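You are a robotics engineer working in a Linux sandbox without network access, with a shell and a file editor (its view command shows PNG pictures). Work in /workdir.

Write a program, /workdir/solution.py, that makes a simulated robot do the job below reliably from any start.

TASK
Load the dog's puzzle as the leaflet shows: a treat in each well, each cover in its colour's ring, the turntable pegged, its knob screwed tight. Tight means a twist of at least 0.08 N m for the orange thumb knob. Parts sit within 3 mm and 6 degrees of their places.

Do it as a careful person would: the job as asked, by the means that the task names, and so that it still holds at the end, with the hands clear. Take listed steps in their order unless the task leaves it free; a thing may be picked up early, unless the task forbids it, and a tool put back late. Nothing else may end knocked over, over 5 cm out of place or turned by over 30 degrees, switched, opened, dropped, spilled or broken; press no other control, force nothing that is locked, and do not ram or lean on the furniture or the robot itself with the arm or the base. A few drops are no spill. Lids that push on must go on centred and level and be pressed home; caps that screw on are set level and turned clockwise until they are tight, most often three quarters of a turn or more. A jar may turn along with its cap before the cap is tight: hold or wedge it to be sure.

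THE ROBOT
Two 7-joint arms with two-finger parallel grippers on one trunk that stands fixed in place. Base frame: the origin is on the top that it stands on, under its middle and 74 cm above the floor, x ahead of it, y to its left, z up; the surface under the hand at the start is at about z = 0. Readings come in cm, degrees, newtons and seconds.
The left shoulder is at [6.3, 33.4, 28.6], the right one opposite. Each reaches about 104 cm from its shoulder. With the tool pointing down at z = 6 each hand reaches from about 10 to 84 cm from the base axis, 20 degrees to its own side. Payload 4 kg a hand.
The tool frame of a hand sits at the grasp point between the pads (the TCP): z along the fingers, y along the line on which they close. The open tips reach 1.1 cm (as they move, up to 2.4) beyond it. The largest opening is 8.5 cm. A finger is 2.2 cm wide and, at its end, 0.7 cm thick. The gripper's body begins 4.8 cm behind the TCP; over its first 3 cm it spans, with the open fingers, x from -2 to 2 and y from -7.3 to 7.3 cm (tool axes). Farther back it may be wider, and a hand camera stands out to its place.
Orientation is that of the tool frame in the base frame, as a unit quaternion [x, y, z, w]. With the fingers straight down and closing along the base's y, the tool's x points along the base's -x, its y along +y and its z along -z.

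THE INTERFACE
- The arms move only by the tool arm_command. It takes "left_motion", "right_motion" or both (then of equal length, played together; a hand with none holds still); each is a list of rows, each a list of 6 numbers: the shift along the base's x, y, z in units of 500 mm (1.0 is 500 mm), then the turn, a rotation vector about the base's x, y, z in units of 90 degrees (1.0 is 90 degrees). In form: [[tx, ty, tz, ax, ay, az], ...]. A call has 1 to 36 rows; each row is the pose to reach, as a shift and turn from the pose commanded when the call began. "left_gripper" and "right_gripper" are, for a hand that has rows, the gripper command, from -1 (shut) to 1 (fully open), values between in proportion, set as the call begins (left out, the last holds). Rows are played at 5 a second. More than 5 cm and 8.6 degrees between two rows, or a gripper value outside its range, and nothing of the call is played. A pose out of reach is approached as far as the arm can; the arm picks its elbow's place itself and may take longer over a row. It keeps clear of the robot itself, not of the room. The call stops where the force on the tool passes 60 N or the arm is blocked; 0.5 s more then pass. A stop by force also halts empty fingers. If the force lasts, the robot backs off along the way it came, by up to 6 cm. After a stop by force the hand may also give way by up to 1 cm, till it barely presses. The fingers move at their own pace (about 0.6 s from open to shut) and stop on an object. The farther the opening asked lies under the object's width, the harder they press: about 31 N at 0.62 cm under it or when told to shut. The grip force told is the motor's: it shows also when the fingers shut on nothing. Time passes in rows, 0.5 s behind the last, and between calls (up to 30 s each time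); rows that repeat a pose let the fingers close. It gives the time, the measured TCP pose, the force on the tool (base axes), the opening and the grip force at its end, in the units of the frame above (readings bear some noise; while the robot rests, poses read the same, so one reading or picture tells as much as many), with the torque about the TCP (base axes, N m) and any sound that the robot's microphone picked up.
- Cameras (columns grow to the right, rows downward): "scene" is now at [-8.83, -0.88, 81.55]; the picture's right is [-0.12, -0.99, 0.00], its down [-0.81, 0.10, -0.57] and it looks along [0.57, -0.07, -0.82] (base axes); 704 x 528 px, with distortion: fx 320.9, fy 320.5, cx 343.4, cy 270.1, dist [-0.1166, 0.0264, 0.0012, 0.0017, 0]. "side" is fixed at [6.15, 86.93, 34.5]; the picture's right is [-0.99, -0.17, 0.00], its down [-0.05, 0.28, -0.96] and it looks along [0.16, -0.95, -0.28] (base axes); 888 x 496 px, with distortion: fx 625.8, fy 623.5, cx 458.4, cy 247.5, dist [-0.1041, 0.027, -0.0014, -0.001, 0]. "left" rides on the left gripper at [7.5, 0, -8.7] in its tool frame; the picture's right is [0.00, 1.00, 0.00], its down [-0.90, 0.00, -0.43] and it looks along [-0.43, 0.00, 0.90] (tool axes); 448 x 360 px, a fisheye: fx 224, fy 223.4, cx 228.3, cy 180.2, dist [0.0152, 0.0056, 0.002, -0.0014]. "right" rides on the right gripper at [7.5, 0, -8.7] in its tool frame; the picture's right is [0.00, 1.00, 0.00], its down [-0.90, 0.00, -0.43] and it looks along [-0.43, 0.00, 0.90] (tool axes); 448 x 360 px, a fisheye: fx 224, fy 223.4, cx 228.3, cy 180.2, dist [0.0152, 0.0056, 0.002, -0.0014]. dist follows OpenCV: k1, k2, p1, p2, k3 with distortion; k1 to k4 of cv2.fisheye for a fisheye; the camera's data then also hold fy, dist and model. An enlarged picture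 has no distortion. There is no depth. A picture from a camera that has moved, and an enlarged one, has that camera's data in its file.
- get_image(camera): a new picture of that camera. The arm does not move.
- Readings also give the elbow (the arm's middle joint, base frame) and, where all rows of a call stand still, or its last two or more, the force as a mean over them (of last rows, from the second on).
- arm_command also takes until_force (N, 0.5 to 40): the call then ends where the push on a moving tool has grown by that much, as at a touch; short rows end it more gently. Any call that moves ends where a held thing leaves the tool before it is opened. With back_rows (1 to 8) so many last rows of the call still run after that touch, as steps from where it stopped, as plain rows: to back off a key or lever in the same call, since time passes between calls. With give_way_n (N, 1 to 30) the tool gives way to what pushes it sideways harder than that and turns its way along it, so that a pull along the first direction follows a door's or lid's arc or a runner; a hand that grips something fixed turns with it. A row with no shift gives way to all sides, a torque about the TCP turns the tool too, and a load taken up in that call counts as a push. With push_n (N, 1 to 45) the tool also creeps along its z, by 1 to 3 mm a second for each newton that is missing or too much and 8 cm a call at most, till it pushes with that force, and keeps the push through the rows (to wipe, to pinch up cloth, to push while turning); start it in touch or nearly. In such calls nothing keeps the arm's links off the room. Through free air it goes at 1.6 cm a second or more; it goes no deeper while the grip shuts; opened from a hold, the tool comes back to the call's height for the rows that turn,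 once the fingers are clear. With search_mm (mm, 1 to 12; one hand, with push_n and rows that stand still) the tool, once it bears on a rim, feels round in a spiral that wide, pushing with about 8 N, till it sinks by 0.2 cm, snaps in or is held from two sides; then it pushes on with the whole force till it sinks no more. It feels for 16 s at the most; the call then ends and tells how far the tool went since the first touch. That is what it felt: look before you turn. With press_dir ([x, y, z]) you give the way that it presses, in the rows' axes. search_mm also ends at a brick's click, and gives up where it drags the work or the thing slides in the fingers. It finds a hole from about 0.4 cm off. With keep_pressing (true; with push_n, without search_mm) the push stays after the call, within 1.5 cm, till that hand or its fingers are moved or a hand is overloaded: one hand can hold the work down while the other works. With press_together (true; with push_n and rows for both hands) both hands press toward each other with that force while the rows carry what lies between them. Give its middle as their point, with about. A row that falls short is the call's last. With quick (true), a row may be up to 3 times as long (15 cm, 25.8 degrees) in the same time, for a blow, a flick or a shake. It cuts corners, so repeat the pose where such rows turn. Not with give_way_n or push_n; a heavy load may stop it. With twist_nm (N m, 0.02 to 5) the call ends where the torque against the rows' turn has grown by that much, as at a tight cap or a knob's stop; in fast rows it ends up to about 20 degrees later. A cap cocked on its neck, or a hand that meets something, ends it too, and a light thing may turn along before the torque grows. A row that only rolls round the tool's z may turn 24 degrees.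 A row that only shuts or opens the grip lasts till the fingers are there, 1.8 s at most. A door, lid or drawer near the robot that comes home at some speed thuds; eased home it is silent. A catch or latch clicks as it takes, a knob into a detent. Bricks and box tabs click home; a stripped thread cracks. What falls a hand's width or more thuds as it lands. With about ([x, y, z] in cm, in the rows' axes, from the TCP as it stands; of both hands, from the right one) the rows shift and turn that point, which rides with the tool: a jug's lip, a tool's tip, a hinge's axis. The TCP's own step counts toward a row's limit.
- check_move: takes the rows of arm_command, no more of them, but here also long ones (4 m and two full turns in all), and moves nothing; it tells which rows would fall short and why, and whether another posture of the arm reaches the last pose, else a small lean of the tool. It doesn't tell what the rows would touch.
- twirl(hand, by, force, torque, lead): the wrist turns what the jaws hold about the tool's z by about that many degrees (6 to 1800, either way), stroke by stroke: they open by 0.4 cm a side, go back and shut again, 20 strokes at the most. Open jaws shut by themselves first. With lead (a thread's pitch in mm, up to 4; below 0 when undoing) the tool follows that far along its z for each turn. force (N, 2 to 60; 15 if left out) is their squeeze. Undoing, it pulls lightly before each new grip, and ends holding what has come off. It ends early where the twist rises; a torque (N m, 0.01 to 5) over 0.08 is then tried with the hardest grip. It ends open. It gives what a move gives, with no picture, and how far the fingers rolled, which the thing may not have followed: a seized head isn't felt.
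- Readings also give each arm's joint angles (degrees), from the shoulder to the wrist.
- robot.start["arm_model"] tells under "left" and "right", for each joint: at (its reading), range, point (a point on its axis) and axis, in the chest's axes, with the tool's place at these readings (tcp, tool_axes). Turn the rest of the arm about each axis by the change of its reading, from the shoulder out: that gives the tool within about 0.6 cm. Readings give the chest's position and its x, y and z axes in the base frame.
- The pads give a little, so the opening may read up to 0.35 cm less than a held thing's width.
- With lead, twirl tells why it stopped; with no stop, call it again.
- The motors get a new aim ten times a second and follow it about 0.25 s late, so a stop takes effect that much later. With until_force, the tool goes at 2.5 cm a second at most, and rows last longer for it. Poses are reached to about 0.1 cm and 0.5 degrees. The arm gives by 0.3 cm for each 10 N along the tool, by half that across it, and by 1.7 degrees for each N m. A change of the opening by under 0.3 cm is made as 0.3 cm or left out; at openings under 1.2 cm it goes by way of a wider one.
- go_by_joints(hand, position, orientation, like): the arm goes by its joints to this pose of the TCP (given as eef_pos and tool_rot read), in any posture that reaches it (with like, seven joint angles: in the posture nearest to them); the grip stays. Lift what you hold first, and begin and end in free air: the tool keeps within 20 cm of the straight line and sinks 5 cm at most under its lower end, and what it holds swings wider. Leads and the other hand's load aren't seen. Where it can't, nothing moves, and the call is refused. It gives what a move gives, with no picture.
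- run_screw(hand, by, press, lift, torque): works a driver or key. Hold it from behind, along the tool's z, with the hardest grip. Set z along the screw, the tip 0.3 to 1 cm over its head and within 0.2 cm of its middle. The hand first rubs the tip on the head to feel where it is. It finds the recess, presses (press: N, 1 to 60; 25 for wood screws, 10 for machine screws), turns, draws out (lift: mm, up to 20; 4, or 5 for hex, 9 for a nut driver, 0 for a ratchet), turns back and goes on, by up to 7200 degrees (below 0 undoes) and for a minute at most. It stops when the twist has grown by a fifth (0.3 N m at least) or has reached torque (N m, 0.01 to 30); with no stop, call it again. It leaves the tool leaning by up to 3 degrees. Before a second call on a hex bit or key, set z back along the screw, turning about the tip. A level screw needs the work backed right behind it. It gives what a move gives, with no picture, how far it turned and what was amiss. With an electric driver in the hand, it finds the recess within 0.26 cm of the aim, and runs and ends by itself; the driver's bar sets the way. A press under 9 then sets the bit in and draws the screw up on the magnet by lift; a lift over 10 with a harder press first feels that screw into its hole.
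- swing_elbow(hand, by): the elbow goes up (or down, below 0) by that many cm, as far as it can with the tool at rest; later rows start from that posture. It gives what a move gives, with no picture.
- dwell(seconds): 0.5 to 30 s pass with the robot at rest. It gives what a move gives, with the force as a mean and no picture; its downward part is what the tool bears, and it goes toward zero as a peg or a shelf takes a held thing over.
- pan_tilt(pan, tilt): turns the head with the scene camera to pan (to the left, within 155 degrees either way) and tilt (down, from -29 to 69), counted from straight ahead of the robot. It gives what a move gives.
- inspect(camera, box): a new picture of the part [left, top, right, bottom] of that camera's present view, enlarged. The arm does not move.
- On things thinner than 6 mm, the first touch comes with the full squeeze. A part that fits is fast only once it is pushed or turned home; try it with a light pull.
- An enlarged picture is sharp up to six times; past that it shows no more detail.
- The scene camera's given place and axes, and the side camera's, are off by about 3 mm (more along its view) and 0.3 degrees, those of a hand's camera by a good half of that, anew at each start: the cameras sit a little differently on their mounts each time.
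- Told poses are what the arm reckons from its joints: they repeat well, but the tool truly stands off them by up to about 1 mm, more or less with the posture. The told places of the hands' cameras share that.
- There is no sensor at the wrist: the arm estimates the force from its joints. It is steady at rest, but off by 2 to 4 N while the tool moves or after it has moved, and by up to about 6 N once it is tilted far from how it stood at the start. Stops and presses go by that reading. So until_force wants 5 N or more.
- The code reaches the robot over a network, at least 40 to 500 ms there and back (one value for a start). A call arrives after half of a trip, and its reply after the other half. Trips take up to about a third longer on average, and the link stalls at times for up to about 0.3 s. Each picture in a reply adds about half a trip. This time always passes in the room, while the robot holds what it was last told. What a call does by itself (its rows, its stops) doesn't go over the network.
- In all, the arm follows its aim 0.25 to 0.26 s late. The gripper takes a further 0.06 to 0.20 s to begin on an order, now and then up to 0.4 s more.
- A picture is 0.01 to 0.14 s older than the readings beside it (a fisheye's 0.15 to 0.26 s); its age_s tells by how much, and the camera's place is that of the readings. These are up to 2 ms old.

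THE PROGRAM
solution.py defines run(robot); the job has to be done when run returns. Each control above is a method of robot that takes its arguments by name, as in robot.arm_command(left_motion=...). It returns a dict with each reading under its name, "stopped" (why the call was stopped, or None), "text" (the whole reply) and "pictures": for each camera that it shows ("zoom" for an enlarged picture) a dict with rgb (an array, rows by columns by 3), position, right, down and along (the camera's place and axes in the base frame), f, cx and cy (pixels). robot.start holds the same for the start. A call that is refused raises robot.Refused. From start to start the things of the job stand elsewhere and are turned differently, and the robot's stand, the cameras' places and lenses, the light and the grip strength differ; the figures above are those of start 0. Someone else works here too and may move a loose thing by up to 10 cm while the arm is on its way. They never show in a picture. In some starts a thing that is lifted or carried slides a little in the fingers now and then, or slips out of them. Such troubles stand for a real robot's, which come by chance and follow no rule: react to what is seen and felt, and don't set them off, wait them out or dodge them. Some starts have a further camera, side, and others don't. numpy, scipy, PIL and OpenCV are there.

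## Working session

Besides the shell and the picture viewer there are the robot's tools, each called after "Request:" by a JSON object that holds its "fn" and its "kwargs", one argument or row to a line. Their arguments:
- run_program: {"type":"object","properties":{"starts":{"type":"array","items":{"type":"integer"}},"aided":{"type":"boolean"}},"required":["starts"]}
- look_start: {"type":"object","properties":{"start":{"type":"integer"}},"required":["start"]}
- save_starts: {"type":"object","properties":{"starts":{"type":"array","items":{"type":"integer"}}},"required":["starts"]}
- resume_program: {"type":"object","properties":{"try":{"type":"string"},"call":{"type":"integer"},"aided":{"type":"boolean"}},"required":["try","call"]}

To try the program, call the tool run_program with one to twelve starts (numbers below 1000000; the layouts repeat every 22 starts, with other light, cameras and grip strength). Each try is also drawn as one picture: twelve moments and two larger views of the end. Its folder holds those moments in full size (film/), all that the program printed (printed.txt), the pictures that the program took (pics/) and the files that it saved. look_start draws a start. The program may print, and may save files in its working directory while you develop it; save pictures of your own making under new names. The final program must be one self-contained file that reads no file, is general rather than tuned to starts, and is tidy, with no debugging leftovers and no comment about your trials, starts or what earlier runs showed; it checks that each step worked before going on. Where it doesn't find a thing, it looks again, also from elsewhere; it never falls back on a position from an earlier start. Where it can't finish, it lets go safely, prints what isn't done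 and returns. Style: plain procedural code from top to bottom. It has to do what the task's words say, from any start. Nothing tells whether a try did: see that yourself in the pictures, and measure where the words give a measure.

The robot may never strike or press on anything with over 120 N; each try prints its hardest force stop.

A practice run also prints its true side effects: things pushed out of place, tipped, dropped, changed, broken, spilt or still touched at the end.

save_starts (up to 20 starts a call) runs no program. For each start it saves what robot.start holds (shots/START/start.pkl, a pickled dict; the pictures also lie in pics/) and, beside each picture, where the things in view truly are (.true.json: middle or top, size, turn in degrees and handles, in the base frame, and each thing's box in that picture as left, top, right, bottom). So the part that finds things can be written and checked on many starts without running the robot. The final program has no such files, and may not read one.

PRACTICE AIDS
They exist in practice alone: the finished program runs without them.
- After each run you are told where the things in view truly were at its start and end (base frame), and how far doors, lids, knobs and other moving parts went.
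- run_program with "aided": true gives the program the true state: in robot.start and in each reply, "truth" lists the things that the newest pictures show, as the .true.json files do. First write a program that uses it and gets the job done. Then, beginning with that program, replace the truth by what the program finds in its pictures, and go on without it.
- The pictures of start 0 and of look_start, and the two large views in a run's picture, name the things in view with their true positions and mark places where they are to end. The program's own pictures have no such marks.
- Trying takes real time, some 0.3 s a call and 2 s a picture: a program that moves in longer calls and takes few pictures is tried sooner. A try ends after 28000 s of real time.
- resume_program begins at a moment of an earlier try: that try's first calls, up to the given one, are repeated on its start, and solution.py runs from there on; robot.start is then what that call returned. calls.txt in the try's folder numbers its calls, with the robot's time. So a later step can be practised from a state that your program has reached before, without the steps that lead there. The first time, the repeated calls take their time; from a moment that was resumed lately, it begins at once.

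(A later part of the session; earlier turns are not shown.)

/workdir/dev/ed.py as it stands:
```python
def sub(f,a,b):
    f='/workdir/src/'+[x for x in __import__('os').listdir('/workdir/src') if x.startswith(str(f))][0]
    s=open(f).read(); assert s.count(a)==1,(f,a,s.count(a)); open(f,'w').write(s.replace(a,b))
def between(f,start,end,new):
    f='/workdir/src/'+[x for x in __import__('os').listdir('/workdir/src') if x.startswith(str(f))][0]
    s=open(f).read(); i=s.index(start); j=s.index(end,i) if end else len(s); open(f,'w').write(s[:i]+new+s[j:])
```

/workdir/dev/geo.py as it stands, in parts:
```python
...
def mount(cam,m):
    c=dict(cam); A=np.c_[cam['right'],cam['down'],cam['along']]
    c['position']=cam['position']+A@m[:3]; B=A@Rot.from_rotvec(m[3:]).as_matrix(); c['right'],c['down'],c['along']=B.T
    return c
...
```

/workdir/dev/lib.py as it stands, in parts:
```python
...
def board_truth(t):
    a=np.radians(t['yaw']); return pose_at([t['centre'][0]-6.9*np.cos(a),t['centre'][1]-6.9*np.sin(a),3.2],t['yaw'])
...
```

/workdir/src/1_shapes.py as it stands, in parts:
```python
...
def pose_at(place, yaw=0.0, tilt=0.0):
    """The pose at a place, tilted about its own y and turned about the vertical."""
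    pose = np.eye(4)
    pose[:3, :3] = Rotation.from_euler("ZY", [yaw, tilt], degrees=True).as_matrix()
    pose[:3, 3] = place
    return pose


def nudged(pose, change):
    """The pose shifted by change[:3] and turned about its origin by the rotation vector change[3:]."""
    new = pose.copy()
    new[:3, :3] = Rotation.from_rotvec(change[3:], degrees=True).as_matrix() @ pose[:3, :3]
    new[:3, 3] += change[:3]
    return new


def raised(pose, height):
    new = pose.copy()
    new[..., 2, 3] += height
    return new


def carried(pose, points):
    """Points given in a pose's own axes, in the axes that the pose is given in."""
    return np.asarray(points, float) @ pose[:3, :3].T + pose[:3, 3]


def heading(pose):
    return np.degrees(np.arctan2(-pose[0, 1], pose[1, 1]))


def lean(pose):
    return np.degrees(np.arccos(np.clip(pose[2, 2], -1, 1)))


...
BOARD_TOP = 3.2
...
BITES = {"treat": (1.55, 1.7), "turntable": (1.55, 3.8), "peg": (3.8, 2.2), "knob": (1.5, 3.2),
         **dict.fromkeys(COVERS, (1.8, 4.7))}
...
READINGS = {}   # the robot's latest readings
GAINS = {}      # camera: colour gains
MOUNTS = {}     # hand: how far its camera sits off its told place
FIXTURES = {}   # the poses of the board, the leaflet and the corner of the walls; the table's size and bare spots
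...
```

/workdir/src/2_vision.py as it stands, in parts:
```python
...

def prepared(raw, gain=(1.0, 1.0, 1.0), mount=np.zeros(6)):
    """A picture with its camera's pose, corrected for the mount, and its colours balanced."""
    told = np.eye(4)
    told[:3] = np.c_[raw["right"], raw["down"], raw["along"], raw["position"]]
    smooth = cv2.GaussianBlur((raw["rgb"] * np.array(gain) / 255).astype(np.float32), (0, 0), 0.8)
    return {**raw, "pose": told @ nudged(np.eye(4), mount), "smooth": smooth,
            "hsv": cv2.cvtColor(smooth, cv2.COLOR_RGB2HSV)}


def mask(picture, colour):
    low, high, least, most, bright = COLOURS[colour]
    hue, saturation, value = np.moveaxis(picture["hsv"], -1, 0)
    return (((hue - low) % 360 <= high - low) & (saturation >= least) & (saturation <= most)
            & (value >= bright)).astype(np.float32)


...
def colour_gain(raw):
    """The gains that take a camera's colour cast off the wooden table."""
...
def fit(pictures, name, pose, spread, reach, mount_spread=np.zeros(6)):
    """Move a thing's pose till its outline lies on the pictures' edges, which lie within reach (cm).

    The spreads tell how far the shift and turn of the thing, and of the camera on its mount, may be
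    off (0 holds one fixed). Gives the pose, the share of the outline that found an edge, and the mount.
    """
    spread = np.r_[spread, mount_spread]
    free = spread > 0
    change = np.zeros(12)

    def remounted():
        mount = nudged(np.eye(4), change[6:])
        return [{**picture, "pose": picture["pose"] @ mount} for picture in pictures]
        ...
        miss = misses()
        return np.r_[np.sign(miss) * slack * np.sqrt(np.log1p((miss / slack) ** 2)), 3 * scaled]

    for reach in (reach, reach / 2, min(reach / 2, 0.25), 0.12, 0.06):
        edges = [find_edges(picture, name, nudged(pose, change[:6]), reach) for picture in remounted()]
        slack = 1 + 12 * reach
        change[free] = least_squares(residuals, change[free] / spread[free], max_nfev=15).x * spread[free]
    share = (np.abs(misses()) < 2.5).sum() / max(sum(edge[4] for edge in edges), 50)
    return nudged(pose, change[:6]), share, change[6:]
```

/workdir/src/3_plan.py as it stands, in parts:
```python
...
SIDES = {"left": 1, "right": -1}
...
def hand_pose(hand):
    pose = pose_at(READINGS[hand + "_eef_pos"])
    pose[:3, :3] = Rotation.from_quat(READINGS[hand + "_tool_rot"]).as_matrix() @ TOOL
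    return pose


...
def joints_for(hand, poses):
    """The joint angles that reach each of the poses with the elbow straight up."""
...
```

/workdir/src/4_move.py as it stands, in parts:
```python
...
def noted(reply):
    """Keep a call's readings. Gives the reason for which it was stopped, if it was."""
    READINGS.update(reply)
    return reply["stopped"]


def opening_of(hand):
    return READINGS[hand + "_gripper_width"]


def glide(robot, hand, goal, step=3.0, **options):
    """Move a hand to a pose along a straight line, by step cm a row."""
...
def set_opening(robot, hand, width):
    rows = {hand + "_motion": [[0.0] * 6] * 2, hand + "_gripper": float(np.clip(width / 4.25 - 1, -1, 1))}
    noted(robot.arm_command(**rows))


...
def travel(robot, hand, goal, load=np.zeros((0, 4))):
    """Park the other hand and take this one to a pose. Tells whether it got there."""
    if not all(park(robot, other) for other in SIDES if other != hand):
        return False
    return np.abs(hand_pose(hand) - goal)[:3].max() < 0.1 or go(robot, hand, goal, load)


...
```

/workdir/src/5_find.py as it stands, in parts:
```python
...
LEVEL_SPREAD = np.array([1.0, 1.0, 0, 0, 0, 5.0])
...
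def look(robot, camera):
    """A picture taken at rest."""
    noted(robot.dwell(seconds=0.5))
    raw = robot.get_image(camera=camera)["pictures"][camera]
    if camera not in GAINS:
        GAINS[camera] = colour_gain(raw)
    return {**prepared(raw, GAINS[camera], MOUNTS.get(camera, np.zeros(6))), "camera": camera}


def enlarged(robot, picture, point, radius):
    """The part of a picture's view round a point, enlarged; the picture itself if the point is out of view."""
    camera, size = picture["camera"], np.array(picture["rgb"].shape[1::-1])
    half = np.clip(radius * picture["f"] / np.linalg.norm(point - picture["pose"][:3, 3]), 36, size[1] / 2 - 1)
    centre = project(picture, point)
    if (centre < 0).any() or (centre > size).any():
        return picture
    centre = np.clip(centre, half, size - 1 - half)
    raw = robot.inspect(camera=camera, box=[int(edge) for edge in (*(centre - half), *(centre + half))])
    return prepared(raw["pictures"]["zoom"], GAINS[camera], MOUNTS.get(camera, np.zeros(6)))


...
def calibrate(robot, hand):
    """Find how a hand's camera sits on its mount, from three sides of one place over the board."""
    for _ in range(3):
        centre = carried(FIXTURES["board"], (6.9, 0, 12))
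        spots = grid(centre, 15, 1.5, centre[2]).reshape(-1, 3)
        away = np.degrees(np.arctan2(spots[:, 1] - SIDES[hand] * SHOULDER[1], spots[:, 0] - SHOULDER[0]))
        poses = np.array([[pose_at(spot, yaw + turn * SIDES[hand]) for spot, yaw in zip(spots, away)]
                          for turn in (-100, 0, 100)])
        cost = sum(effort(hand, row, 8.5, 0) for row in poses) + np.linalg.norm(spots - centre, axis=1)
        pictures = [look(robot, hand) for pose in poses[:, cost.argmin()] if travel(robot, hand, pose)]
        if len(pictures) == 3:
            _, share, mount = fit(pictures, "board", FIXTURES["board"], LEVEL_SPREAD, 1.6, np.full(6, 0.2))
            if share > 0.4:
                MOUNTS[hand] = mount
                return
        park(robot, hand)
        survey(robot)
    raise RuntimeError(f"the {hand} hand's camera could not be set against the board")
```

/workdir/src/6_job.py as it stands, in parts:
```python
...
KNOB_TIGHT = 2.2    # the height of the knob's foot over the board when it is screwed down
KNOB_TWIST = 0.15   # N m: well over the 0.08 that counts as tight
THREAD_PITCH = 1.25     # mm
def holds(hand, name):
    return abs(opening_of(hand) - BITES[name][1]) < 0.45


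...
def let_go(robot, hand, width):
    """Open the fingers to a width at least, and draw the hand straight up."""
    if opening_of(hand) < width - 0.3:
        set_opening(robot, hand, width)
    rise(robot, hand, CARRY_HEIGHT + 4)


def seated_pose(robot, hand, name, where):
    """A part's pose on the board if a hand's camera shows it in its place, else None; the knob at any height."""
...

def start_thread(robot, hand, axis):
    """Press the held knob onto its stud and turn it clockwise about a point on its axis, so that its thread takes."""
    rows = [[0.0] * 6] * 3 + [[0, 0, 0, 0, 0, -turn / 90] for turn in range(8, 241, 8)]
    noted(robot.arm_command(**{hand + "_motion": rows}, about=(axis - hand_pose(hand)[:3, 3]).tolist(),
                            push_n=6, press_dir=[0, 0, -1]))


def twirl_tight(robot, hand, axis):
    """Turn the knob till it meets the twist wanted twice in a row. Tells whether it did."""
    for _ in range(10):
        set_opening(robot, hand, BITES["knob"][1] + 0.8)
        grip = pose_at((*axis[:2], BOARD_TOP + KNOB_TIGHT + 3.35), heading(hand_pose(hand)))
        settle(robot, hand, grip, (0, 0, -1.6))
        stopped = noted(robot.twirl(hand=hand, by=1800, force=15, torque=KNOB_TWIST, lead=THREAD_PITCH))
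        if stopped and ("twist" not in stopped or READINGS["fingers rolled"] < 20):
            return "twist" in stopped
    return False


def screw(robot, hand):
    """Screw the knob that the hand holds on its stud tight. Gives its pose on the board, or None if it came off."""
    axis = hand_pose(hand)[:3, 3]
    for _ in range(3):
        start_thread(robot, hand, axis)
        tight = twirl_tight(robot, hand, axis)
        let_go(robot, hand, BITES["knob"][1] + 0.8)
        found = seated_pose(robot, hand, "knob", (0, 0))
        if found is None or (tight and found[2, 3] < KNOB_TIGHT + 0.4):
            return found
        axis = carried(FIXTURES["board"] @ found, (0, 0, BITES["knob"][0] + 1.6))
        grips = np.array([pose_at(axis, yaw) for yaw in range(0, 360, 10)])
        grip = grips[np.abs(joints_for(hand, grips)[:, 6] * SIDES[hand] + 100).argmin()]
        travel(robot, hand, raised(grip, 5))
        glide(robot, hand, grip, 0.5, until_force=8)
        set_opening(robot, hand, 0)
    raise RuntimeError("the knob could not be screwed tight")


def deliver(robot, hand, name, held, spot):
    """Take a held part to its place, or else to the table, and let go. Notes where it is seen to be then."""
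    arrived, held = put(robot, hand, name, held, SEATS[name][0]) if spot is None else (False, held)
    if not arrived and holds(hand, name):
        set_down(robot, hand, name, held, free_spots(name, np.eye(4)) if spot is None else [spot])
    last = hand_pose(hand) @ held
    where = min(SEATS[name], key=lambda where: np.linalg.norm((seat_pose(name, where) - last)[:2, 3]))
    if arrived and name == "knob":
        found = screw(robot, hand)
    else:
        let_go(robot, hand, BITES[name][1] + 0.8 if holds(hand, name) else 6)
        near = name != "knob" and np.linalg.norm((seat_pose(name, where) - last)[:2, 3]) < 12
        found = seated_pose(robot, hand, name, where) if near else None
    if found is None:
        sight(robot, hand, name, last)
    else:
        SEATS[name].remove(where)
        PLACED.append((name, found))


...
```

```bash
cd /workdir && cat > /tmp/c1.py <<'EOF'
exec(open('/workdir/dev/lib.py').read())
for d in ['011_start4','011_start5','011_start8','010_start0']:
    s,rec=pickle.load(open('runs/'+d+'/rec.pkl','rb'))
    for hand in SIDES:
        rows=[]
        for n,k,r in rec:
            if n=='get_image' and k['camera']==hand:
                READINGS.update(r) if hand+'_eef_pos' in r else None
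                p=r['pictures'][hand]; told=np.eye(4); told[:3]=np.c_[p['right'],p['down'],p['along'],p['position']]
                H=hand_pose(hand); rel=np.linalg.inv(H)@told
                rows.append((H,rel,READINGS[hand+'_joint angles']))
            elif not isinstance(r,str): READINGS.update(r)
        if not rows: continue
        R0=rows[0][1]
        print(d,hand,len(rows))
        for H,rel,q in rows[:12]:
            print('  hand',H[:3,3],'yaw %.0f lean %.0f'%(heading(H),lean(H)),'cam',np.round(rel[:3,3],2),'rot',Rotation.from_matrix(R0[:3,:3].T@rel[:3,:3]).as_rotvec(degrees=True))
        # regress: rel_pos = a + R^T b
        A=np.vstack([np.c_[np.eye(3),H[:3,:3].T] for H,_,_ in rows]); y=np.concatenate([rel[:3,3] for _,rel,_ in rows])
        x=np.linalg.lstsq(A,y,rcond=1e-2)[0]; print('  fit',x,'res',np.abs(A@x-y).max(),'std',y.reshape(-1,3).std(0))
EOF
python3 /tmp/c1.py | head -90; python3 - <<'EOF'
import pickle
s,rec=pickle.load(open('/workdir/runs/011_start4/rec.pkl','rb'))
for n,k,r in rec:
    if n=='get_image' and k['camera']=='left':
        print({a:b for a,b in r.items() if a not in('truth',)}); break
EOF
```

```text
011_start4 left 34
  hand [32.01 31.99 62.03] yaw -0 lean 30 cam [7.41 0.01 8.79] rot [-0. -0. -0.]
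  hand [31.73  2.41 15.2 ] yaw -150 lean 0 cam [ 7.61 -0.05  8.71] rot [-0.07 -0.02  0.02]
  hand [31.77  2.42 15.18] yaw -50 lean 0 cam [ 7.41 -0.05  8.74] rot [0.09 0.1  0.02]
  hand [31.78  2.41 15.19] yaw 50 lean 0 cam [7.47 0.08 8.73] rot [0.   0.06 0.03]
  hand [ 21.39 -21.1   12.66] yaw -90 lean 0 cam [ 7.5  -0.13  8.71] rot [-0.06 -0.05 -0.01]
  hand [ 20.67 -20.94  12.67] yaw -105 lean 0 cam [ 7.55 -0.1   8.7 ] rot [-0.03  0.06  0.01]
  hand [ 20.69 -21.03   5.69] yaw -105 lean 1 cam [ 7.55 -0.13  8.7 ] rot [-0.02 -0.04 -0.01]
  hand [20.44  1.17 12.66] yaw -128 lean 0 cam [ 7.57 -0.1   8.74] rot [ 0.05 -0.04  0.01]
  hand [20.11  1.21 12.51] yaw -129 lean 0 cam [ 7.56 -0.11  8.74] rot [-0.02 -0.04 -0.01]
  hand [ 24.44 -29.79  12.68] yaw -90 lean 0 cam [ 7.5  -0.13  8.71] rot [-0.04 -0.04  0.05]
  hand [ 24.34 -29.6    5.68] yaw -80 lean 0 cam [ 7.49 -0.12  8.72] rot [-0.04  0.06 -0.05]
  hand [26.36  5.81 12.61] yaw -69 lean 0 cam [ 7.47 -0.11  8.71] rot [-0.1   0.04 -0.02]
  fit [ 7.51 -0.    8.73 -0.12  0.01 -0.01] res 0.038267845299765194 std [0.06 0.09 0.02]
011_start4 right 20
  hand [ 32.01 -31.97  61.96] yaw 0 lean 30 cam [ 7.57 -0.    8.77] rot [ 0.  0. -0.]
  hand [31.27  2.36 15.18] yaw 154 lean 0 cam [7.47 0.01 8.77] rot [-0.15 -0.05 -0.03]
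  hand [31.3   2.4  15.22] yaw 55 lean 0 cam [ 7.5  -0.03  8.8 ] rot [-0.01 -0.03  0.1 ]
  hand [31.25  2.31 15.18] yaw -46 lean 0 cam [ 7.49 -0.01  8.78] rot [ 0.01 -0.12  0.08]
  hand [29.2  28.03 12.59] yaw 45 lean 0 cam [ 7.51 -0.01  8.78] rot [-0.05  0.01  0.12]
  hand [29.22 27.78  5.73] yaw 47 lean 0 cam [ 7.57 -0.04  8.76] rot [-0.15 -0.08  0.08]
  hand [32.98 -1.28 12.65] yaw 161 lean 0 cam [7.5  0.   8.77] rot [-0.07 -0.07 -0.03]
  hand [24.54  1.57 12.47] yaw 162 lean 0 cam [ 7.49 -0.06  8.79] rot [-0.08 -0.13  0.  ]
  hand [ 48.87 -36.24  12.88] yaw -15 lean 0 cam [7.56 0.04 8.8 ] rot [-0.04 -0.09  0.05]
  hand [ 48.24 -36.31   7.3 ] yaw -15 lean 0 cam [7.56 0.03 8.8 ] rot [-0.04 -0.02 -0.07]
  hand [42.88  3.44 12.83] yaw 36 lean 0 cam [ 7.53 -0.01  8.81] rot [-0.05 -0.04  0.08]
  hand [42.96  3.59 12.52] yaw 36 lean 0 cam [ 7.5  -0.06  8.79] rot [-0.03 -0.16  0.03]
  fit [ 7.51 -0.    8.72  0.03  0.    0.06] res 0.043218831592650095 std [0.03 0.03 0.01]
011_start5 left 36
  hand [32.03 31.94 62.  ] yaw 0 lean 30 cam [7.47 0.15 8.74] rot [ 0. -0.  0.]
  hand [26.49  9.17 15.19] yaw -149 lean 0 cam [ 7.47 -0.15  8.71] rot [-0.04  0.02 -0.06]
  hand [26.5   9.22 15.14] yaw -49 lean 0 cam [7.38 0.06 8.74] rot [-0.06 -0.04 -0.03]
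  hand [26.47  9.21 15.17] yaw 51 lean 0 cam [7.59 0.11 8.73] rot [-0.06 -0.06 -0.12]
  hand [ 30.47 -27.11  12.69] yaw -90 lean 0 cam [ 7.35 -0.04  8.7 ] rot [ 0.02  0.04 -0.04]
  hand [ 30.21 -27.14  12.67] yaw -53 lean 0 cam [7.38 0.07 8.71] rot [-0.11  0.05 -0.01]
  hand [ 30.11 -27.11   5.67] yaw -53 lean 0 cam [7.4  0.05 8.71] rot [-0.1  -0.05 -0.06]
  hand [30.48 -1.54 12.7 ] yaw -40 lean 0 cam [7.4  0.1  8.72] rot [-0.06 -0.02 -0.1 ]
  hand [29.91 -1.64 12.47] yaw -39 lean 0 cam [7.4  0.09 8.71] rot [-0.07  0.01 -0.13]
  hand [ 22.87 -21.09  12.62] yaw -90 lean 0 cam [ 7.38 -0.04  8.74] rot [-0.09  0.14 -0.05]
  hand [ 22.91 -21.18  12.71] yaw -77 lean 0 cam [7.4  0.03 8.69] rot [-0.13  0.08 -0.06]
  hand [ 22.95 -21.11   5.64] yaw -77 lean 0 cam [7.38 0.01 8.7 ] rot [-0.17 -0.   -0.06]
  fit [ 7.5   0.01  8.73 -0.03  0.13 -0.02] res 0.04717618937390805 std [0.07 0.07 0.02]
011_start5 right 21
  hand [ 32.03 -32.    62.05] yaw -0 lean 30 cam [ 7.55 -0.04  8.76] rot [-0. -0.  0.]
  hand [26.    9.05 15.17] yaw 165 lean 0 cam [7.46 0.05 8.77] rot [ 0.11  0.12 -0.1 ]
  hand [26.04  9.04 15.17] yaw 65 lean 0 cam [ 7.47 -0.05  8.77] rot [ 0.15 -0.03 -0.13]
  hand [25.98  9.07 15.24] yaw -36 lean 0 cam [ 7.53 -0.02  8.77] rot [ 0.02  0.02 -0.16]
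  hand [ 27.31 -17.08  12.72] yaw -0 lean 8 cam [ 7.54 -0.02  8.83] rot [-0.02  0.01 -0.17]
  hand [ 27.33 -17.25  12.74] yaw 26 lean 8 cam [ 7.47 -0.02  8.8 ] rot [ 0.02  0.02 -0.16]
  hand [ 27.4  -17.31   5.82] yaw 26 lean 8 cam [ 7.48 -0.06  8.78] rot [ 0.03  0.03 -0.19]
  hand [22.02 20.14 12.76] yaw 66 lean 8 cam [ 7.49 -0.03  8.77] rot [ 0.08 -0.08 -0.13]
  hand [21.88 20.02 12.49] yaw 66 lean 8 cam [ 7.45 -0.04  8.8 ] rot [ 0.08 -0.02 -0.2 ]
  hand [21.76 37.07 12.72] yaw 150 lean 8 cam [7.47 0.02 8.79] rot [ 0.08  0.08 -0.13]
  hand [21.42 36.63  5.78] yaw 146 lean 8 cam [7.49 0.02 8.8 ] rot [ 0.14 -0.04 -0.  ]
  hand [19.42  3.99 12.75] yaw -9 lean 8 cam [ 7.52 -0.05  8.81] rot [ 0.04  0.01 -0.04]
  fit [ 7.5  -0.    8.72  0.02 -0.04  0.07] res 0.03969181252005287 std [0.03 0.03 0.02]
011_start8 left 47
  hand [31.99 31.98 61.99] yaw -0 lean 30 cam [7.47 0.13 8.73] rot [-0. -0. -0.]
  hand [19.09  3.29 15.15] yaw -166 lean 0 cam [ 7.53 -0.09  8.73] rot [-0.   -0.22 -0.08]
  hand [19.12  3.31 15.19] yaw -66 lean 0 cam [ 7.42 -0.    8.75] rot [ 0.06 -0.1   0.07]
  hand [19.08  3.31 15.2 ] yaw 34 lean 0 cam [7.53 0.09 8.72] rot [-0.07 -0.16  0.07]
  hand [ 21.83 -25.28  12.73] yaw -90 lean 8 cam [ 7.41 -0.04  8.72] rot [ 0.11 -0.14  0.03]
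  hand [ 21.61 -25.01   5.82] yaw -79 lean 8 cam [ 7.38 -0.05  8.7 ] rot [ 0.04 -0.2   0.  ]
  hand [22.35 14.03 12.77] yaw -76 lean 8 cam [ 7.42 -0.01  8.73] rot [ 0.11 -0.1   0.  ]
  hand [22.28 14.11 12.5 ] yaw -76 lean 8 cam [ 7.44 -0.02  8.67] rot [ 0.01 -0.16  0.03]
  hand [ 28.8  -30.88  12.64] yaw -90 lean 0 cam [ 7.45 -0.02  8.69] rot [-0.05 -0.12 -0.04]
  hand [ 28.72 -30.9   12.69] yaw -54 lean 0 cam [ 7.41 -0.02  8.71] rot [ 0.06 -0.2   0.03]
  hand [ 28.71 -30.93   5.63] yaw -54 lean 0 cam [7.43 0.03 8.73] rot [-0.03 -0.09  0.05]
  hand [24.07  6.62 12.58] yaw -32 lean 0 cam [7.41 0.1  8.73] rot [ 0.   -0.06  0.03]
  fit [ 7.51  0.    8.72 -0.04  0.08 -0.  ] res 0.0494691817307424 std [0.04 0.06 0.02]
011_start8 right 12
  hand [ 31.97 -31.96  62.  ] yaw -0 lean 30 cam [ 7.55 -0.05  8.77] rot [-0. -0. -0.]
  hand [19.02  3.31 15.19] yaw 170 lean 0 cam [7.5  0.03 8.78] rot [ 0.07 -0.05 -0.01]
  hand [19.    3.34 15.21] yaw 70 lean 0 cam [ 7.47 -0.05  8.78] rot [-0.   -0.04  0.07]
  hand [18.98  3.35 15.16] yaw -30 lean 0 cam [ 7.54 -0.01  8.75] rot [0.   0.07 0.16]
  hand [22.39 35.99 12.63] yaw 60 lean 0 cam [ 7.49 -0.03  8.75] rot [-0.07  0.03  0.03]
  hand [22.48 35.53  5.69] yaw 60 lean 0 cam [ 7.49 -0.03  8.77] rot [-0.07  0.05  0.03]
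  hand [22.45 35.46 13.3 ] yaw 60 lean 0 cam [7.5  0.02 8.8 ] rot [0.05 0.07 0.01]
  hand [22.45 35.46 13.31] yaw 60 lean 0 cam [7.5  0.02 8.8 ] rot [0.06 0.07 0.01]
  hand [22.44 35.55 12.64] yaw 60 lean 0 cam [ 7.49 -0.04  8.76] rot [-0.06  0.08  0.09]
  hand [22.53 35.56  5.68] yaw 60 lean 0 cam [ 7.51 -0.01  8.78] rot [-0.05  0.07  0.08]
  hand [29.61  7.19 12.64] yaw 164 lean 0 cam [ 7.49 -0.    8.76] rot [ 0.05 -0.01  0.02]
  hand [21.15  9.9  12.56] yaw 164 lean 0 cam [7.45 0.02 8.77] rot [ 0.09 -0.02  0.02]
  fit [ 7.5  -0.    8.72  0.01 -0.02  0.05] res 0.040925610381814165 std [0.02 0.03 0.02]
010_start0 left 17
  hand [32.   32.01 62.  ] yaw -0 lean 30 cam [7.4  0.09 8.77] rot [-0.  0.  0.]
  hand [ 24.69 -11.91  15.18] yaw -167 lean 0 cam [ 7.58 -0.12  8.76] rot [ 0.19  0.06 -0.02]
  hand [ 24.68 -11.9   15.22] yaw -68 lean 0 cam [ 7.34 -0.06  8.73] rot [0.08 0.08 0.01]
  hand [ 24.72 -11.91  15.17] yaw 33 lean 0 cam [7.43 0.15 8.74] rot [-0.01 -0.01 -0.15]
  hand [ 27.98 -38.6   12.75] yaw -90 lean 8 cam [ 7.42 -0.12  8.73] rot [0.08 0.1  0.05]
{'stopped': None, 'text': 'taken', 'taken': '', 'pictures': {'left': {'position': array([34.05, 32.04, 73.34]), 'right': array([-0.0012, -1.    ,  0.0033]), 'down': array([-0.9971,  0.001 , -0.0771]), 'along': array([ 0.0771, -0.0034, -0.9971]), 'f': 224.0, 'cx': 228.3, 'cy': 180.2, 'fy': 223.4, 'dist': array([ 0.0152,  0.0056,  0.002 , -0.0014]), 'model': 'fisheye', 'age_s': 0.188}}}Exception ignored on flushing sys.stdout:
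BrokenPipeError: [Errno 32] Broken pipe
```

```bash
cd /workdir && cat > /tmp/e.py <<'EOF'
exec(open('/workdir/dev/ed.py').read())
between(2,'def prepared(','def mask(','''def told_pose(raw):
    pose = np.eye(4)
    pose[:3] = np.c_[raw["right"], raw["down"], raw["along"], raw["position"]]
    return pose


def prepared(raw, gain=(1.0, 1.0, 1.0), fix=np.eye(4)):
    """A picture with its colours balanced and with its camera's pose, which is the told one moved by fix."""
    smooth = cv2.GaussianBlur((raw["rgb"] * np.array(gain) / 255).astype(np.float32), (0, 0), 0.8)
    return {**raw, "pose": fix @ told_pose(raw), "gain": gain, "fix": fix, "smooth": smooth,
            "hsv": cv2.cvtColor(smooth, cv2.COLOR_RGB2HSV)}


''')
sub(2,'''    return nudged(pose, change[:6]), share, change[6:]''','''    return nudged(pose, change[:6]), share, nudged(np.eye(4), change[6:])''')
sub(2,'''Gives the pose, the share of the outline that found an edge, and the mount.''','''Gives the pose, the share of the outline that found an edge, and the camera's move.''')
sub(5,'''    return {**prepared(raw, GAINS[camera], MOUNTS.get(camera, np.zeros(6))), "camera": camera}''',
'''    fix = np.eye(4)
    if camera in SIDES:
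        MOUNTS.setdefault(camera, np.linalg.inv(hand_pose(camera)) @ told_pose(raw))
        fix = hand_pose(camera) @ MOUNTS[camera] @ np.linalg.inv(told_pose(raw))
    return {**prepared(raw, GAINS[camera], fix), "camera": camera}''')
sub(5,'''    return prepared(raw["pictures"]["zoom"], GAINS[camera], MOUNTS.get(camera, np.zeros(6)))''','''    return prepared(raw["pictures"]["zoom"], picture["gain"], picture["fix"])''')
sub(5,'''            _, share, mount = fit(''','''            _, share, move = fit(''')
sub(5,'''                MOUNTS[hand] = mount
''','''                MOUNTS[hand] = MOUNTS[hand] @ move
''')
sub(1,'''MOUNTS = {}     # hand: how far its camera sits off its told place''','''MOUNTS = {}     # hand: its camera's pose in its axes''')
EOF
python3 /tmp/e.py; cat > /tmp/c2.py <<'EOF'
exec(open('/workdir/dev/lib.py').read())
import os
def shots(d):
    s,rec=pickle.load(open(d+'/rec.pkl','rb')); READINGS.update(s)
    files=[f for f in sorted(glob.glob(d+'/pics/*.png'),key=lambda f:int(os.path.basename(f).split('_')[0])) if not os.path.basename(f).startswith('000_')]; k=0; out=[]
    for n,kw,r in rec:
        if isinstance(r,str): continue
        if 'left_eef_pos' in r: READINGS.update(r)
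        for c,p in r['pictures'].items():
            cam=kw.get('camera'); f=files[k]; k+=1
            if cam in SIDES: out.append(dict(cam=cam,zoom=c=='zoom',raw=p,file=f,H=hand_pose(cam),truth=r.get('truth'),w=opening_of(cam)))
    return out
def load(e): return {**e['raw'],'rgb':cv2.imread(e['file'])[:,:,::-1].copy()}
if __name__=='__main__':
  for d in sys.argv[1:]:
    S=shots('runs/'+d)
    for hand in SIDES:
        E=[e for e in S if e['cam']==hand]
        W=[e for e in E if not e['zoom']]
        if len(W)<6: continue
        gain=colour_gain(load(W[0])); M0=np.linalg.inv(W[0]['H'])@told_pose(W[0]['raw'])
        cal=[e for e in W if abs(e['H'][2,3]-15.2)<.2][:3]
        tb=lambda e:board_truth([t for t in e['truth'] if t['name']=='puzzle board'][0])
        B=tb(cal[1])
        res={}
        for mode in('told','hand'):
            base=(lambda e:told_pose(e['raw'])) if mode=='told' else (lambda e:e['H']@M0)
            P=[prepared(load(e),gain,base(e)@np.linalg.inv(told_pose(e['raw']))) for e in cal]
            b,share,move=fit(P,'board',B,LEVEL_SPREAD,1.6,np.full(6,0.2))
            errs=[]
            for e in W[1:]:
                if not any(t['name']=='puzzle board' for t in e['truth']): continue
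                B2=tb(e)
                if np.linalg.norm((e['H'][:2,3]-carried(B2,(6.9,0,0))[:2]))>15: continue
                p=prepared(load(e),gain,base(e)@move@np.linalg.inv(told_pose(e['raw'])))
                b2,sh,_=fit([p],'board',B2,LEVEL_SPREAD,1.0)
                # error at the point under the hand
                loc=carried(np.linalg.inv(B2),e['H'][:3,3]); loc[2]=0
                if sh>.3: errs.append((carried(b2,loc)-carried(B2,loc))[:2])
            errs=np.array(errs)
            print(d,hand,mode,'share %.2f'%share,'mount',(M0@move)[:3,3] if mode=='hand' else move[:3,3],'n',len(errs),'mean',errs.mean(0),'std',np.round(errs.std(0),3),flush=True)
  z=[e for e in S if e['zoom']][3]; print(z['raw'])
EOF
python3 /tmp/c2.py 011_start4 011_start5 011_start8 010_start0 011_start13
```

```text
011_start4 left told share 0.93 mount [0.08 0.03 0.3 ] n 17 mean [-0.07 -0.03] std [0.03 0.05]
011_start4 left hand share 0.94 mount [ 7.36 -0.07  8.47] n 17 mean [ 0.02 -0.02] std [0.03 0.05]
011_start4 right told share 0.92 mount [-0.   -0.04  0.  ] n 11 mean [ 0.07 -0.01] std [0.03 0.03]
011_start4 right hand share 0.92 mount [7.51 0.02 8.77] n 11 mean [ 0.02 -0.01] std [0.04 0.03]
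011_start5 left told share 0.91 mount [ 0.05 -0.04 -0.28] n 17 mean [-0.08  0.17] std [0.04 0.04]
011_start5 left hand share 0.91 mount [ 7.66 -0.04  8.97] n 17 mean [-0.05  0.02] std [0.04 0.04]
011_start5 right told share 0.91 mount [ 0.08 -0.08 -0.19] n 11 mean [-0.05  0.06] std [0.02 0.02]
011_start5 right hand share 0.91 mount [ 7.65 -0.11  8.91] n 11 mean [-0.05  0.08] std [0.03 0.02]
011_start8 left told share 0.94 mount [-0.13  0.03 -0.17] n 23 mean [-0.1  0. ] std [0.06 0.04]
011_start8 left hand share 0.93 mount [7.54 0.15 8.9 ] n 23 mean [-0.06 -0.06] std [0.07 0.05]
011_start8 right told share 0.94 mount [ 0.03  0.08 -0.16] n 5 mean [-0.03 -0.09] std [0.03 0.05]
011_start8 right hand share 0.94 mount [ 7.51 -0.04  8.95] n 5 mean [-0.04 -0.04] std [0.04 0.04]
010_start0 left told share 0.94 mount [ 0.16  0.18 -0.45] n 9 mean [-0.16 -0.04] std [0.05 0.03]
010_start0 left hand share 0.95 mount [ 7.52 -0.15  9.23] n 9 mean [ 0.  -0.1] std [0.05 0.02]
010_start0 right told share 0.94 mount [-0.09  0.06  0.28] n 19 mean [-0.02 -0.12] std [0.04 0.03]
010_start0 right hand share 0.93 mount [7.3  0.06 8.58] n 19 mean [-0.06 -0.11] std [0.05 0.03]
011_start13 left told share 0.66 mount [-0.05  0.08  0.45] n 5 mean [-0.    0.05] std [0.02 0.03]
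011_start13 left hand share 0.66 mount [7.23 0.05 8.33] n 5 mean [ 0.02 -0.07] std [0.02 0.03]
011_start13 right told share 0.94 mount [-0.05  0.05  0.03] n 22 mean [ 0.   -0.16] std [0.05 0.03]
011_start13 right hand share 0.94 mount [7.44 0.05 8.8 ] n 23 mean [-0.01 -0.09] std [0.06 0.03]
{'position': array([24.57,  3.29, 20.35]), 'right': array([0.96, 0.3 , 0.  ]), 'down': array([ 0.24, -0.79,  0.56]), 'along': array([ 0.16, -0.53, -0.83]), 'f': 542.8, 'cx': 226.1, 'cy': 302.0, 'age_s': 0.222}
```

```bash
cd /workdir && cat > /tmp/e.py <<'EOF'
exec(open('/workdir/dev/ed.py').read())
between(6,'def start_thread(','def deliver(','''def start_thread(robot, hand, axis):
    """Press the held knob onto its stud and turn it clockwise about a point on its axis, so that its thread takes."""
    rows = [[0.0] * 6] * 3 + [[0, 0, 0, 0, 0, -turn / 90] for turn in range(8, 241, 8)]
    about = (axis - hand_pose(hand)[:3, 3]) * (1, 1, 0)
    noted(robot.arm_command(**{hand + "_motion": rows}, about=about.tolist(), push_n=6, press_dir=[0, 0, -1]))


def twirl_tight(robot, hand):
    """Turn the knob till it meets the twist wanted and then turns no farther. Tells whether it did."""
    for _ in range(10):
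        set_opening(robot, hand, BITES["knob"][1] + 0.8)
        glide(robot, hand, raised(hand_pose(hand), BOARD_TOP + KNOB_TIGHT + 3.35 - hand_pose(hand)[2, 3]), 0.5)
        stopped = noted(robot.twirl(hand=hand, by=1800, force=15, torque=KNOB_TWIST, lead=THREAD_PITCH))
        if stopped and ("twist" not in stopped or READINGS["fingers rolled"] < 20):
            return "twist" in stopped
    return False


def screw(robot, hand, held):
    """Screw the knob that the hand holds on its stud tight. Gives its pose on the board, or None if it came off."""
    knob = hand_pose(hand) @ held
    for _ in range(3):
        start_thread(robot, hand, knob[:3, 3])
        tight = twirl_tight(robot, hand)
        let_go(robot, hand, BITES["knob"][1] + 0.8)
        found = seated_pose(robot, hand, "knob", (0, 0))
        if found is None and not tight:
            return None
        if found is not None and tight and found[2, 3] < KNOB_TIGHT + 0.4:
            return found
        knob = FIXTURES["board"] @ (pose_at((0, 0, KNOB_TIGHT)) if found is None else found)
        grips = np.array([knob @ pose_at((0, 0, BITES["knob"][0] + 1.6), yaw) for yaw in range(0, 360, 10)])
        grip = grips[np.abs(joints_for(hand, grips)[:, 6] * SIDES[hand] + 100).argmin()]
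        if not travel(robot, hand, raised(grip, 5)) or glide(robot, hand, grip, 0.5, until_force=8):
            break
        set_opening(robot, hand, 0)
        if not holds(hand, "knob"):
            return None
    raise RuntimeError("the knob could not be screwed tight")


''')
sub(6,'found = screw(robot, hand)','found = screw(robot, hand, held)')
EOF
python3 /tmp/e.py
python3 - <<'EOF'
import pickle
s,rec=pickle.load(open('/workdir/runs/011_start4/rec.pkl','rb'))
for n,k,r in rec:
    if n=='twirl':
        print(k,{a:b for a,b in r.items() if a not in('truth','text') and not a.startswith(('left','right','chest'))}); print(r['text'][-700:])
EOF
grep -n "twi" -A2 -B3 runs/011_start5/log.txt | cut -c1-260 | tail -30
```

```text
{'hand': 'left', 'by': 1800, 'force': 15, 'torque': 0.15, 'lead': 1.25} {'stopped': None, 'time': 552.8, 'head pan, tilt': [-0.1, 64.0], 'fingers rolled': 1020.0, 'strokes': 6, 'pictures': {}}
62, 1.33]
left_wrist_torque: [0.02, -0.37, -0.26]
left_gripper_width: 4.72
left_gripper_force: 0.2
left_joint angles: [15.3, 49.8, -71.1, 118.6, 59.3, 58.4, 161.2]
left_elbow: [36.9, 25.62, 56.2]
right_eef_pos: [32.04, -32.04, 62.01]
right_tool_rot: [0.966, 0.001, 0.26, 0.001]
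right_wrist_force: [0.6, 1.6, -0.8]
right_mean force: [0.65, 1.65, -0.88]
right_wrist_torque: [-0.17, 0.09, 0.16]
right_gripper_width: 4.55
right_gripper_force: 0.1
right_joint angles: [5.7, -18.7, 0.2, 68.4, 3.0, 100.1, -4.1]
right_elbow: [-7.4, -34.9, 68.4]
chest position: [-0.0, -0.0, 28.59]
chest axes: [[1.0, 0.0, 0.0], [0.0, 1.0, 0.0], [0.0, 0.0, 1.0]]
head pan, tilt: [-0.1, 64.0]
fingers rolled: 1020.0
strokes: 6
{'hand': 'left', 'by': 1800, 'force': 15, 'torque': 0.15, 'lead': 1.25} {'stopped': None, 'time': 613.2, 'head pan, tilt': [-0.1, 64.0], 'fingers rolled': 720.0, 'strokes': 5, 'pictures': {}}
1.48, 1.03]
left_wrist_torque: [0.3, 0.0, -0.38]
left_gripper_width: 4.67
left_gripper_force: 0.1
left_joint angles: [14.9, 50.2, -71.3, 118.3, 59.3, 58.8, 162.0]
left_elbow: [37.08, 25.71, 56.02]
right_eef_pos: [32.04, -32.04, 62.01]
right_tool_rot: [0.966, 0.001, 0.26, 0.001]
right_wrist_force: [0.6, 1.6, -0.8]
right_mean force: [0.67, 1.66, -0.77]
right_wrist_torque: [-0.16, 0.11, 0.14]
right_gripper_width: 4.55
right_gripper_force: 0.1
right_joint angles: [5.7, -18.7, 0.2, 68.4, 3.0, 100.1, -4.1]
right_elbow: [-7.4, -34.9, 68.4]
chest position: [-0.0, -0.0, 28.59]
chest axes: [[1.0, 0.0, 0.0], [0.0, 1.0, 0.0], [0.0, 0.0, 1.0]]
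head pan, tilt: [-0.1, 64.0]
fingers rolled: 720.0
strokes: 5
{'hand': 'left', 'by': 1800, 'force': 15, 'torque': 0.15, 'lead': 1.25} {'stopped': 'the twist at the wrist rose to the torque asked for', 'time': 683.2, 'head pan, tilt': [-0.1, 64.0], 'fingers rolled': 682.0, 'strokes': 6, 'pictures': {}}
er_width: 4.6
left_gripper_force: 0.0
left_joint angles: [20.3, 41.1, -58.2, 119.1, 50.2, 47.8, 111.0]
left_elbow: [31.92, 24.28, 60.6]
right_eef_pos: [32.04, -32.04, 62.01]
right_tool_rot: [0.966, 0.001, 0.26, 0.001]
right_wrist_force: [0.7, 1.6, -0.9]
right_mean force: [0.74, 1.64, -0.85]
right_wrist_torque: [-0.13, 0.12, 0.15]
right_gripper_width: 4.55
right_gripper_force: 0.1
right_joint angles: [5.7, -18.7, 0.2, 68.4, 3.0, 100.1, -4.1]
right_elbow: [-7.4, -34.9, 68.4]
chest position: [-0.0, -0.0, 28.59]
chest axes: [[1.0, 0.0, 0.0], [0.0, 1.0, 0.0], [0.0, 0.0, 1.0]]
head pan, tilt: [-0.1, 64.0]
fingers rolled: 682.0
strokes: 6
stopped: the twist at the wrist rose to the torque asked for
371-310  466.4       . arm l {'until_force': 6} [28.55 2.52 9.15] w 3.15 F [-1.10 -0.60 -0.90] [53, 28, 0, 117, 0, 35, -74] STOP stopped in row 10 (left hand): the force on the tool changed by as much as was asked; the commanded pose now l  
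372-310  469.4 lowered True dz -0.13 dxy [-0.02, -0.05]
373-310  469.4 put True
374:311  469.4       . twi l  [28.49 2.51 8.89] w 4.75 F [-1.10 0.90 -1.10] [10, 52, -71, 115, 59, 60, 170]   ['fingers rolled: 1020.0', 'strokes: 6']
375:312  535.4       . twi l  [28.50 2.48 8.58] w 4.75 F [-0.40 -0.20 -0.50] [11, 50, -68, 116, 58, 58, 160]   ['fingers rolled: 710.0', 'strokes: 5']
376:313  595.2       . twi l  [28.50 2.49 8.45] w 4.75 F [-1.00 -0.20 -0.30] [33, 32, -28, 116, 25, 37, 30] STOP the twist at the wrist rose to the torque asked for  ['fingers rolled: 425.0', 'strokes: 5', 'stopped: the twist at the wrist rose to the torque as
377-314  647.5       . arm l {'left_gripper': 0.3058823529411765} [28.50 2.49 8.44] w 5.55 F [-1.00 -0.20 -0.30] [33, 32, -28, 116, 25, 37, 30]   
378-315  649.0       . arm l  [28.54 2.51 13.53] w 5.55 F [0.40 -0.10 -1.20] [30, 27, -32, 113, 20, 45, 34]   
```

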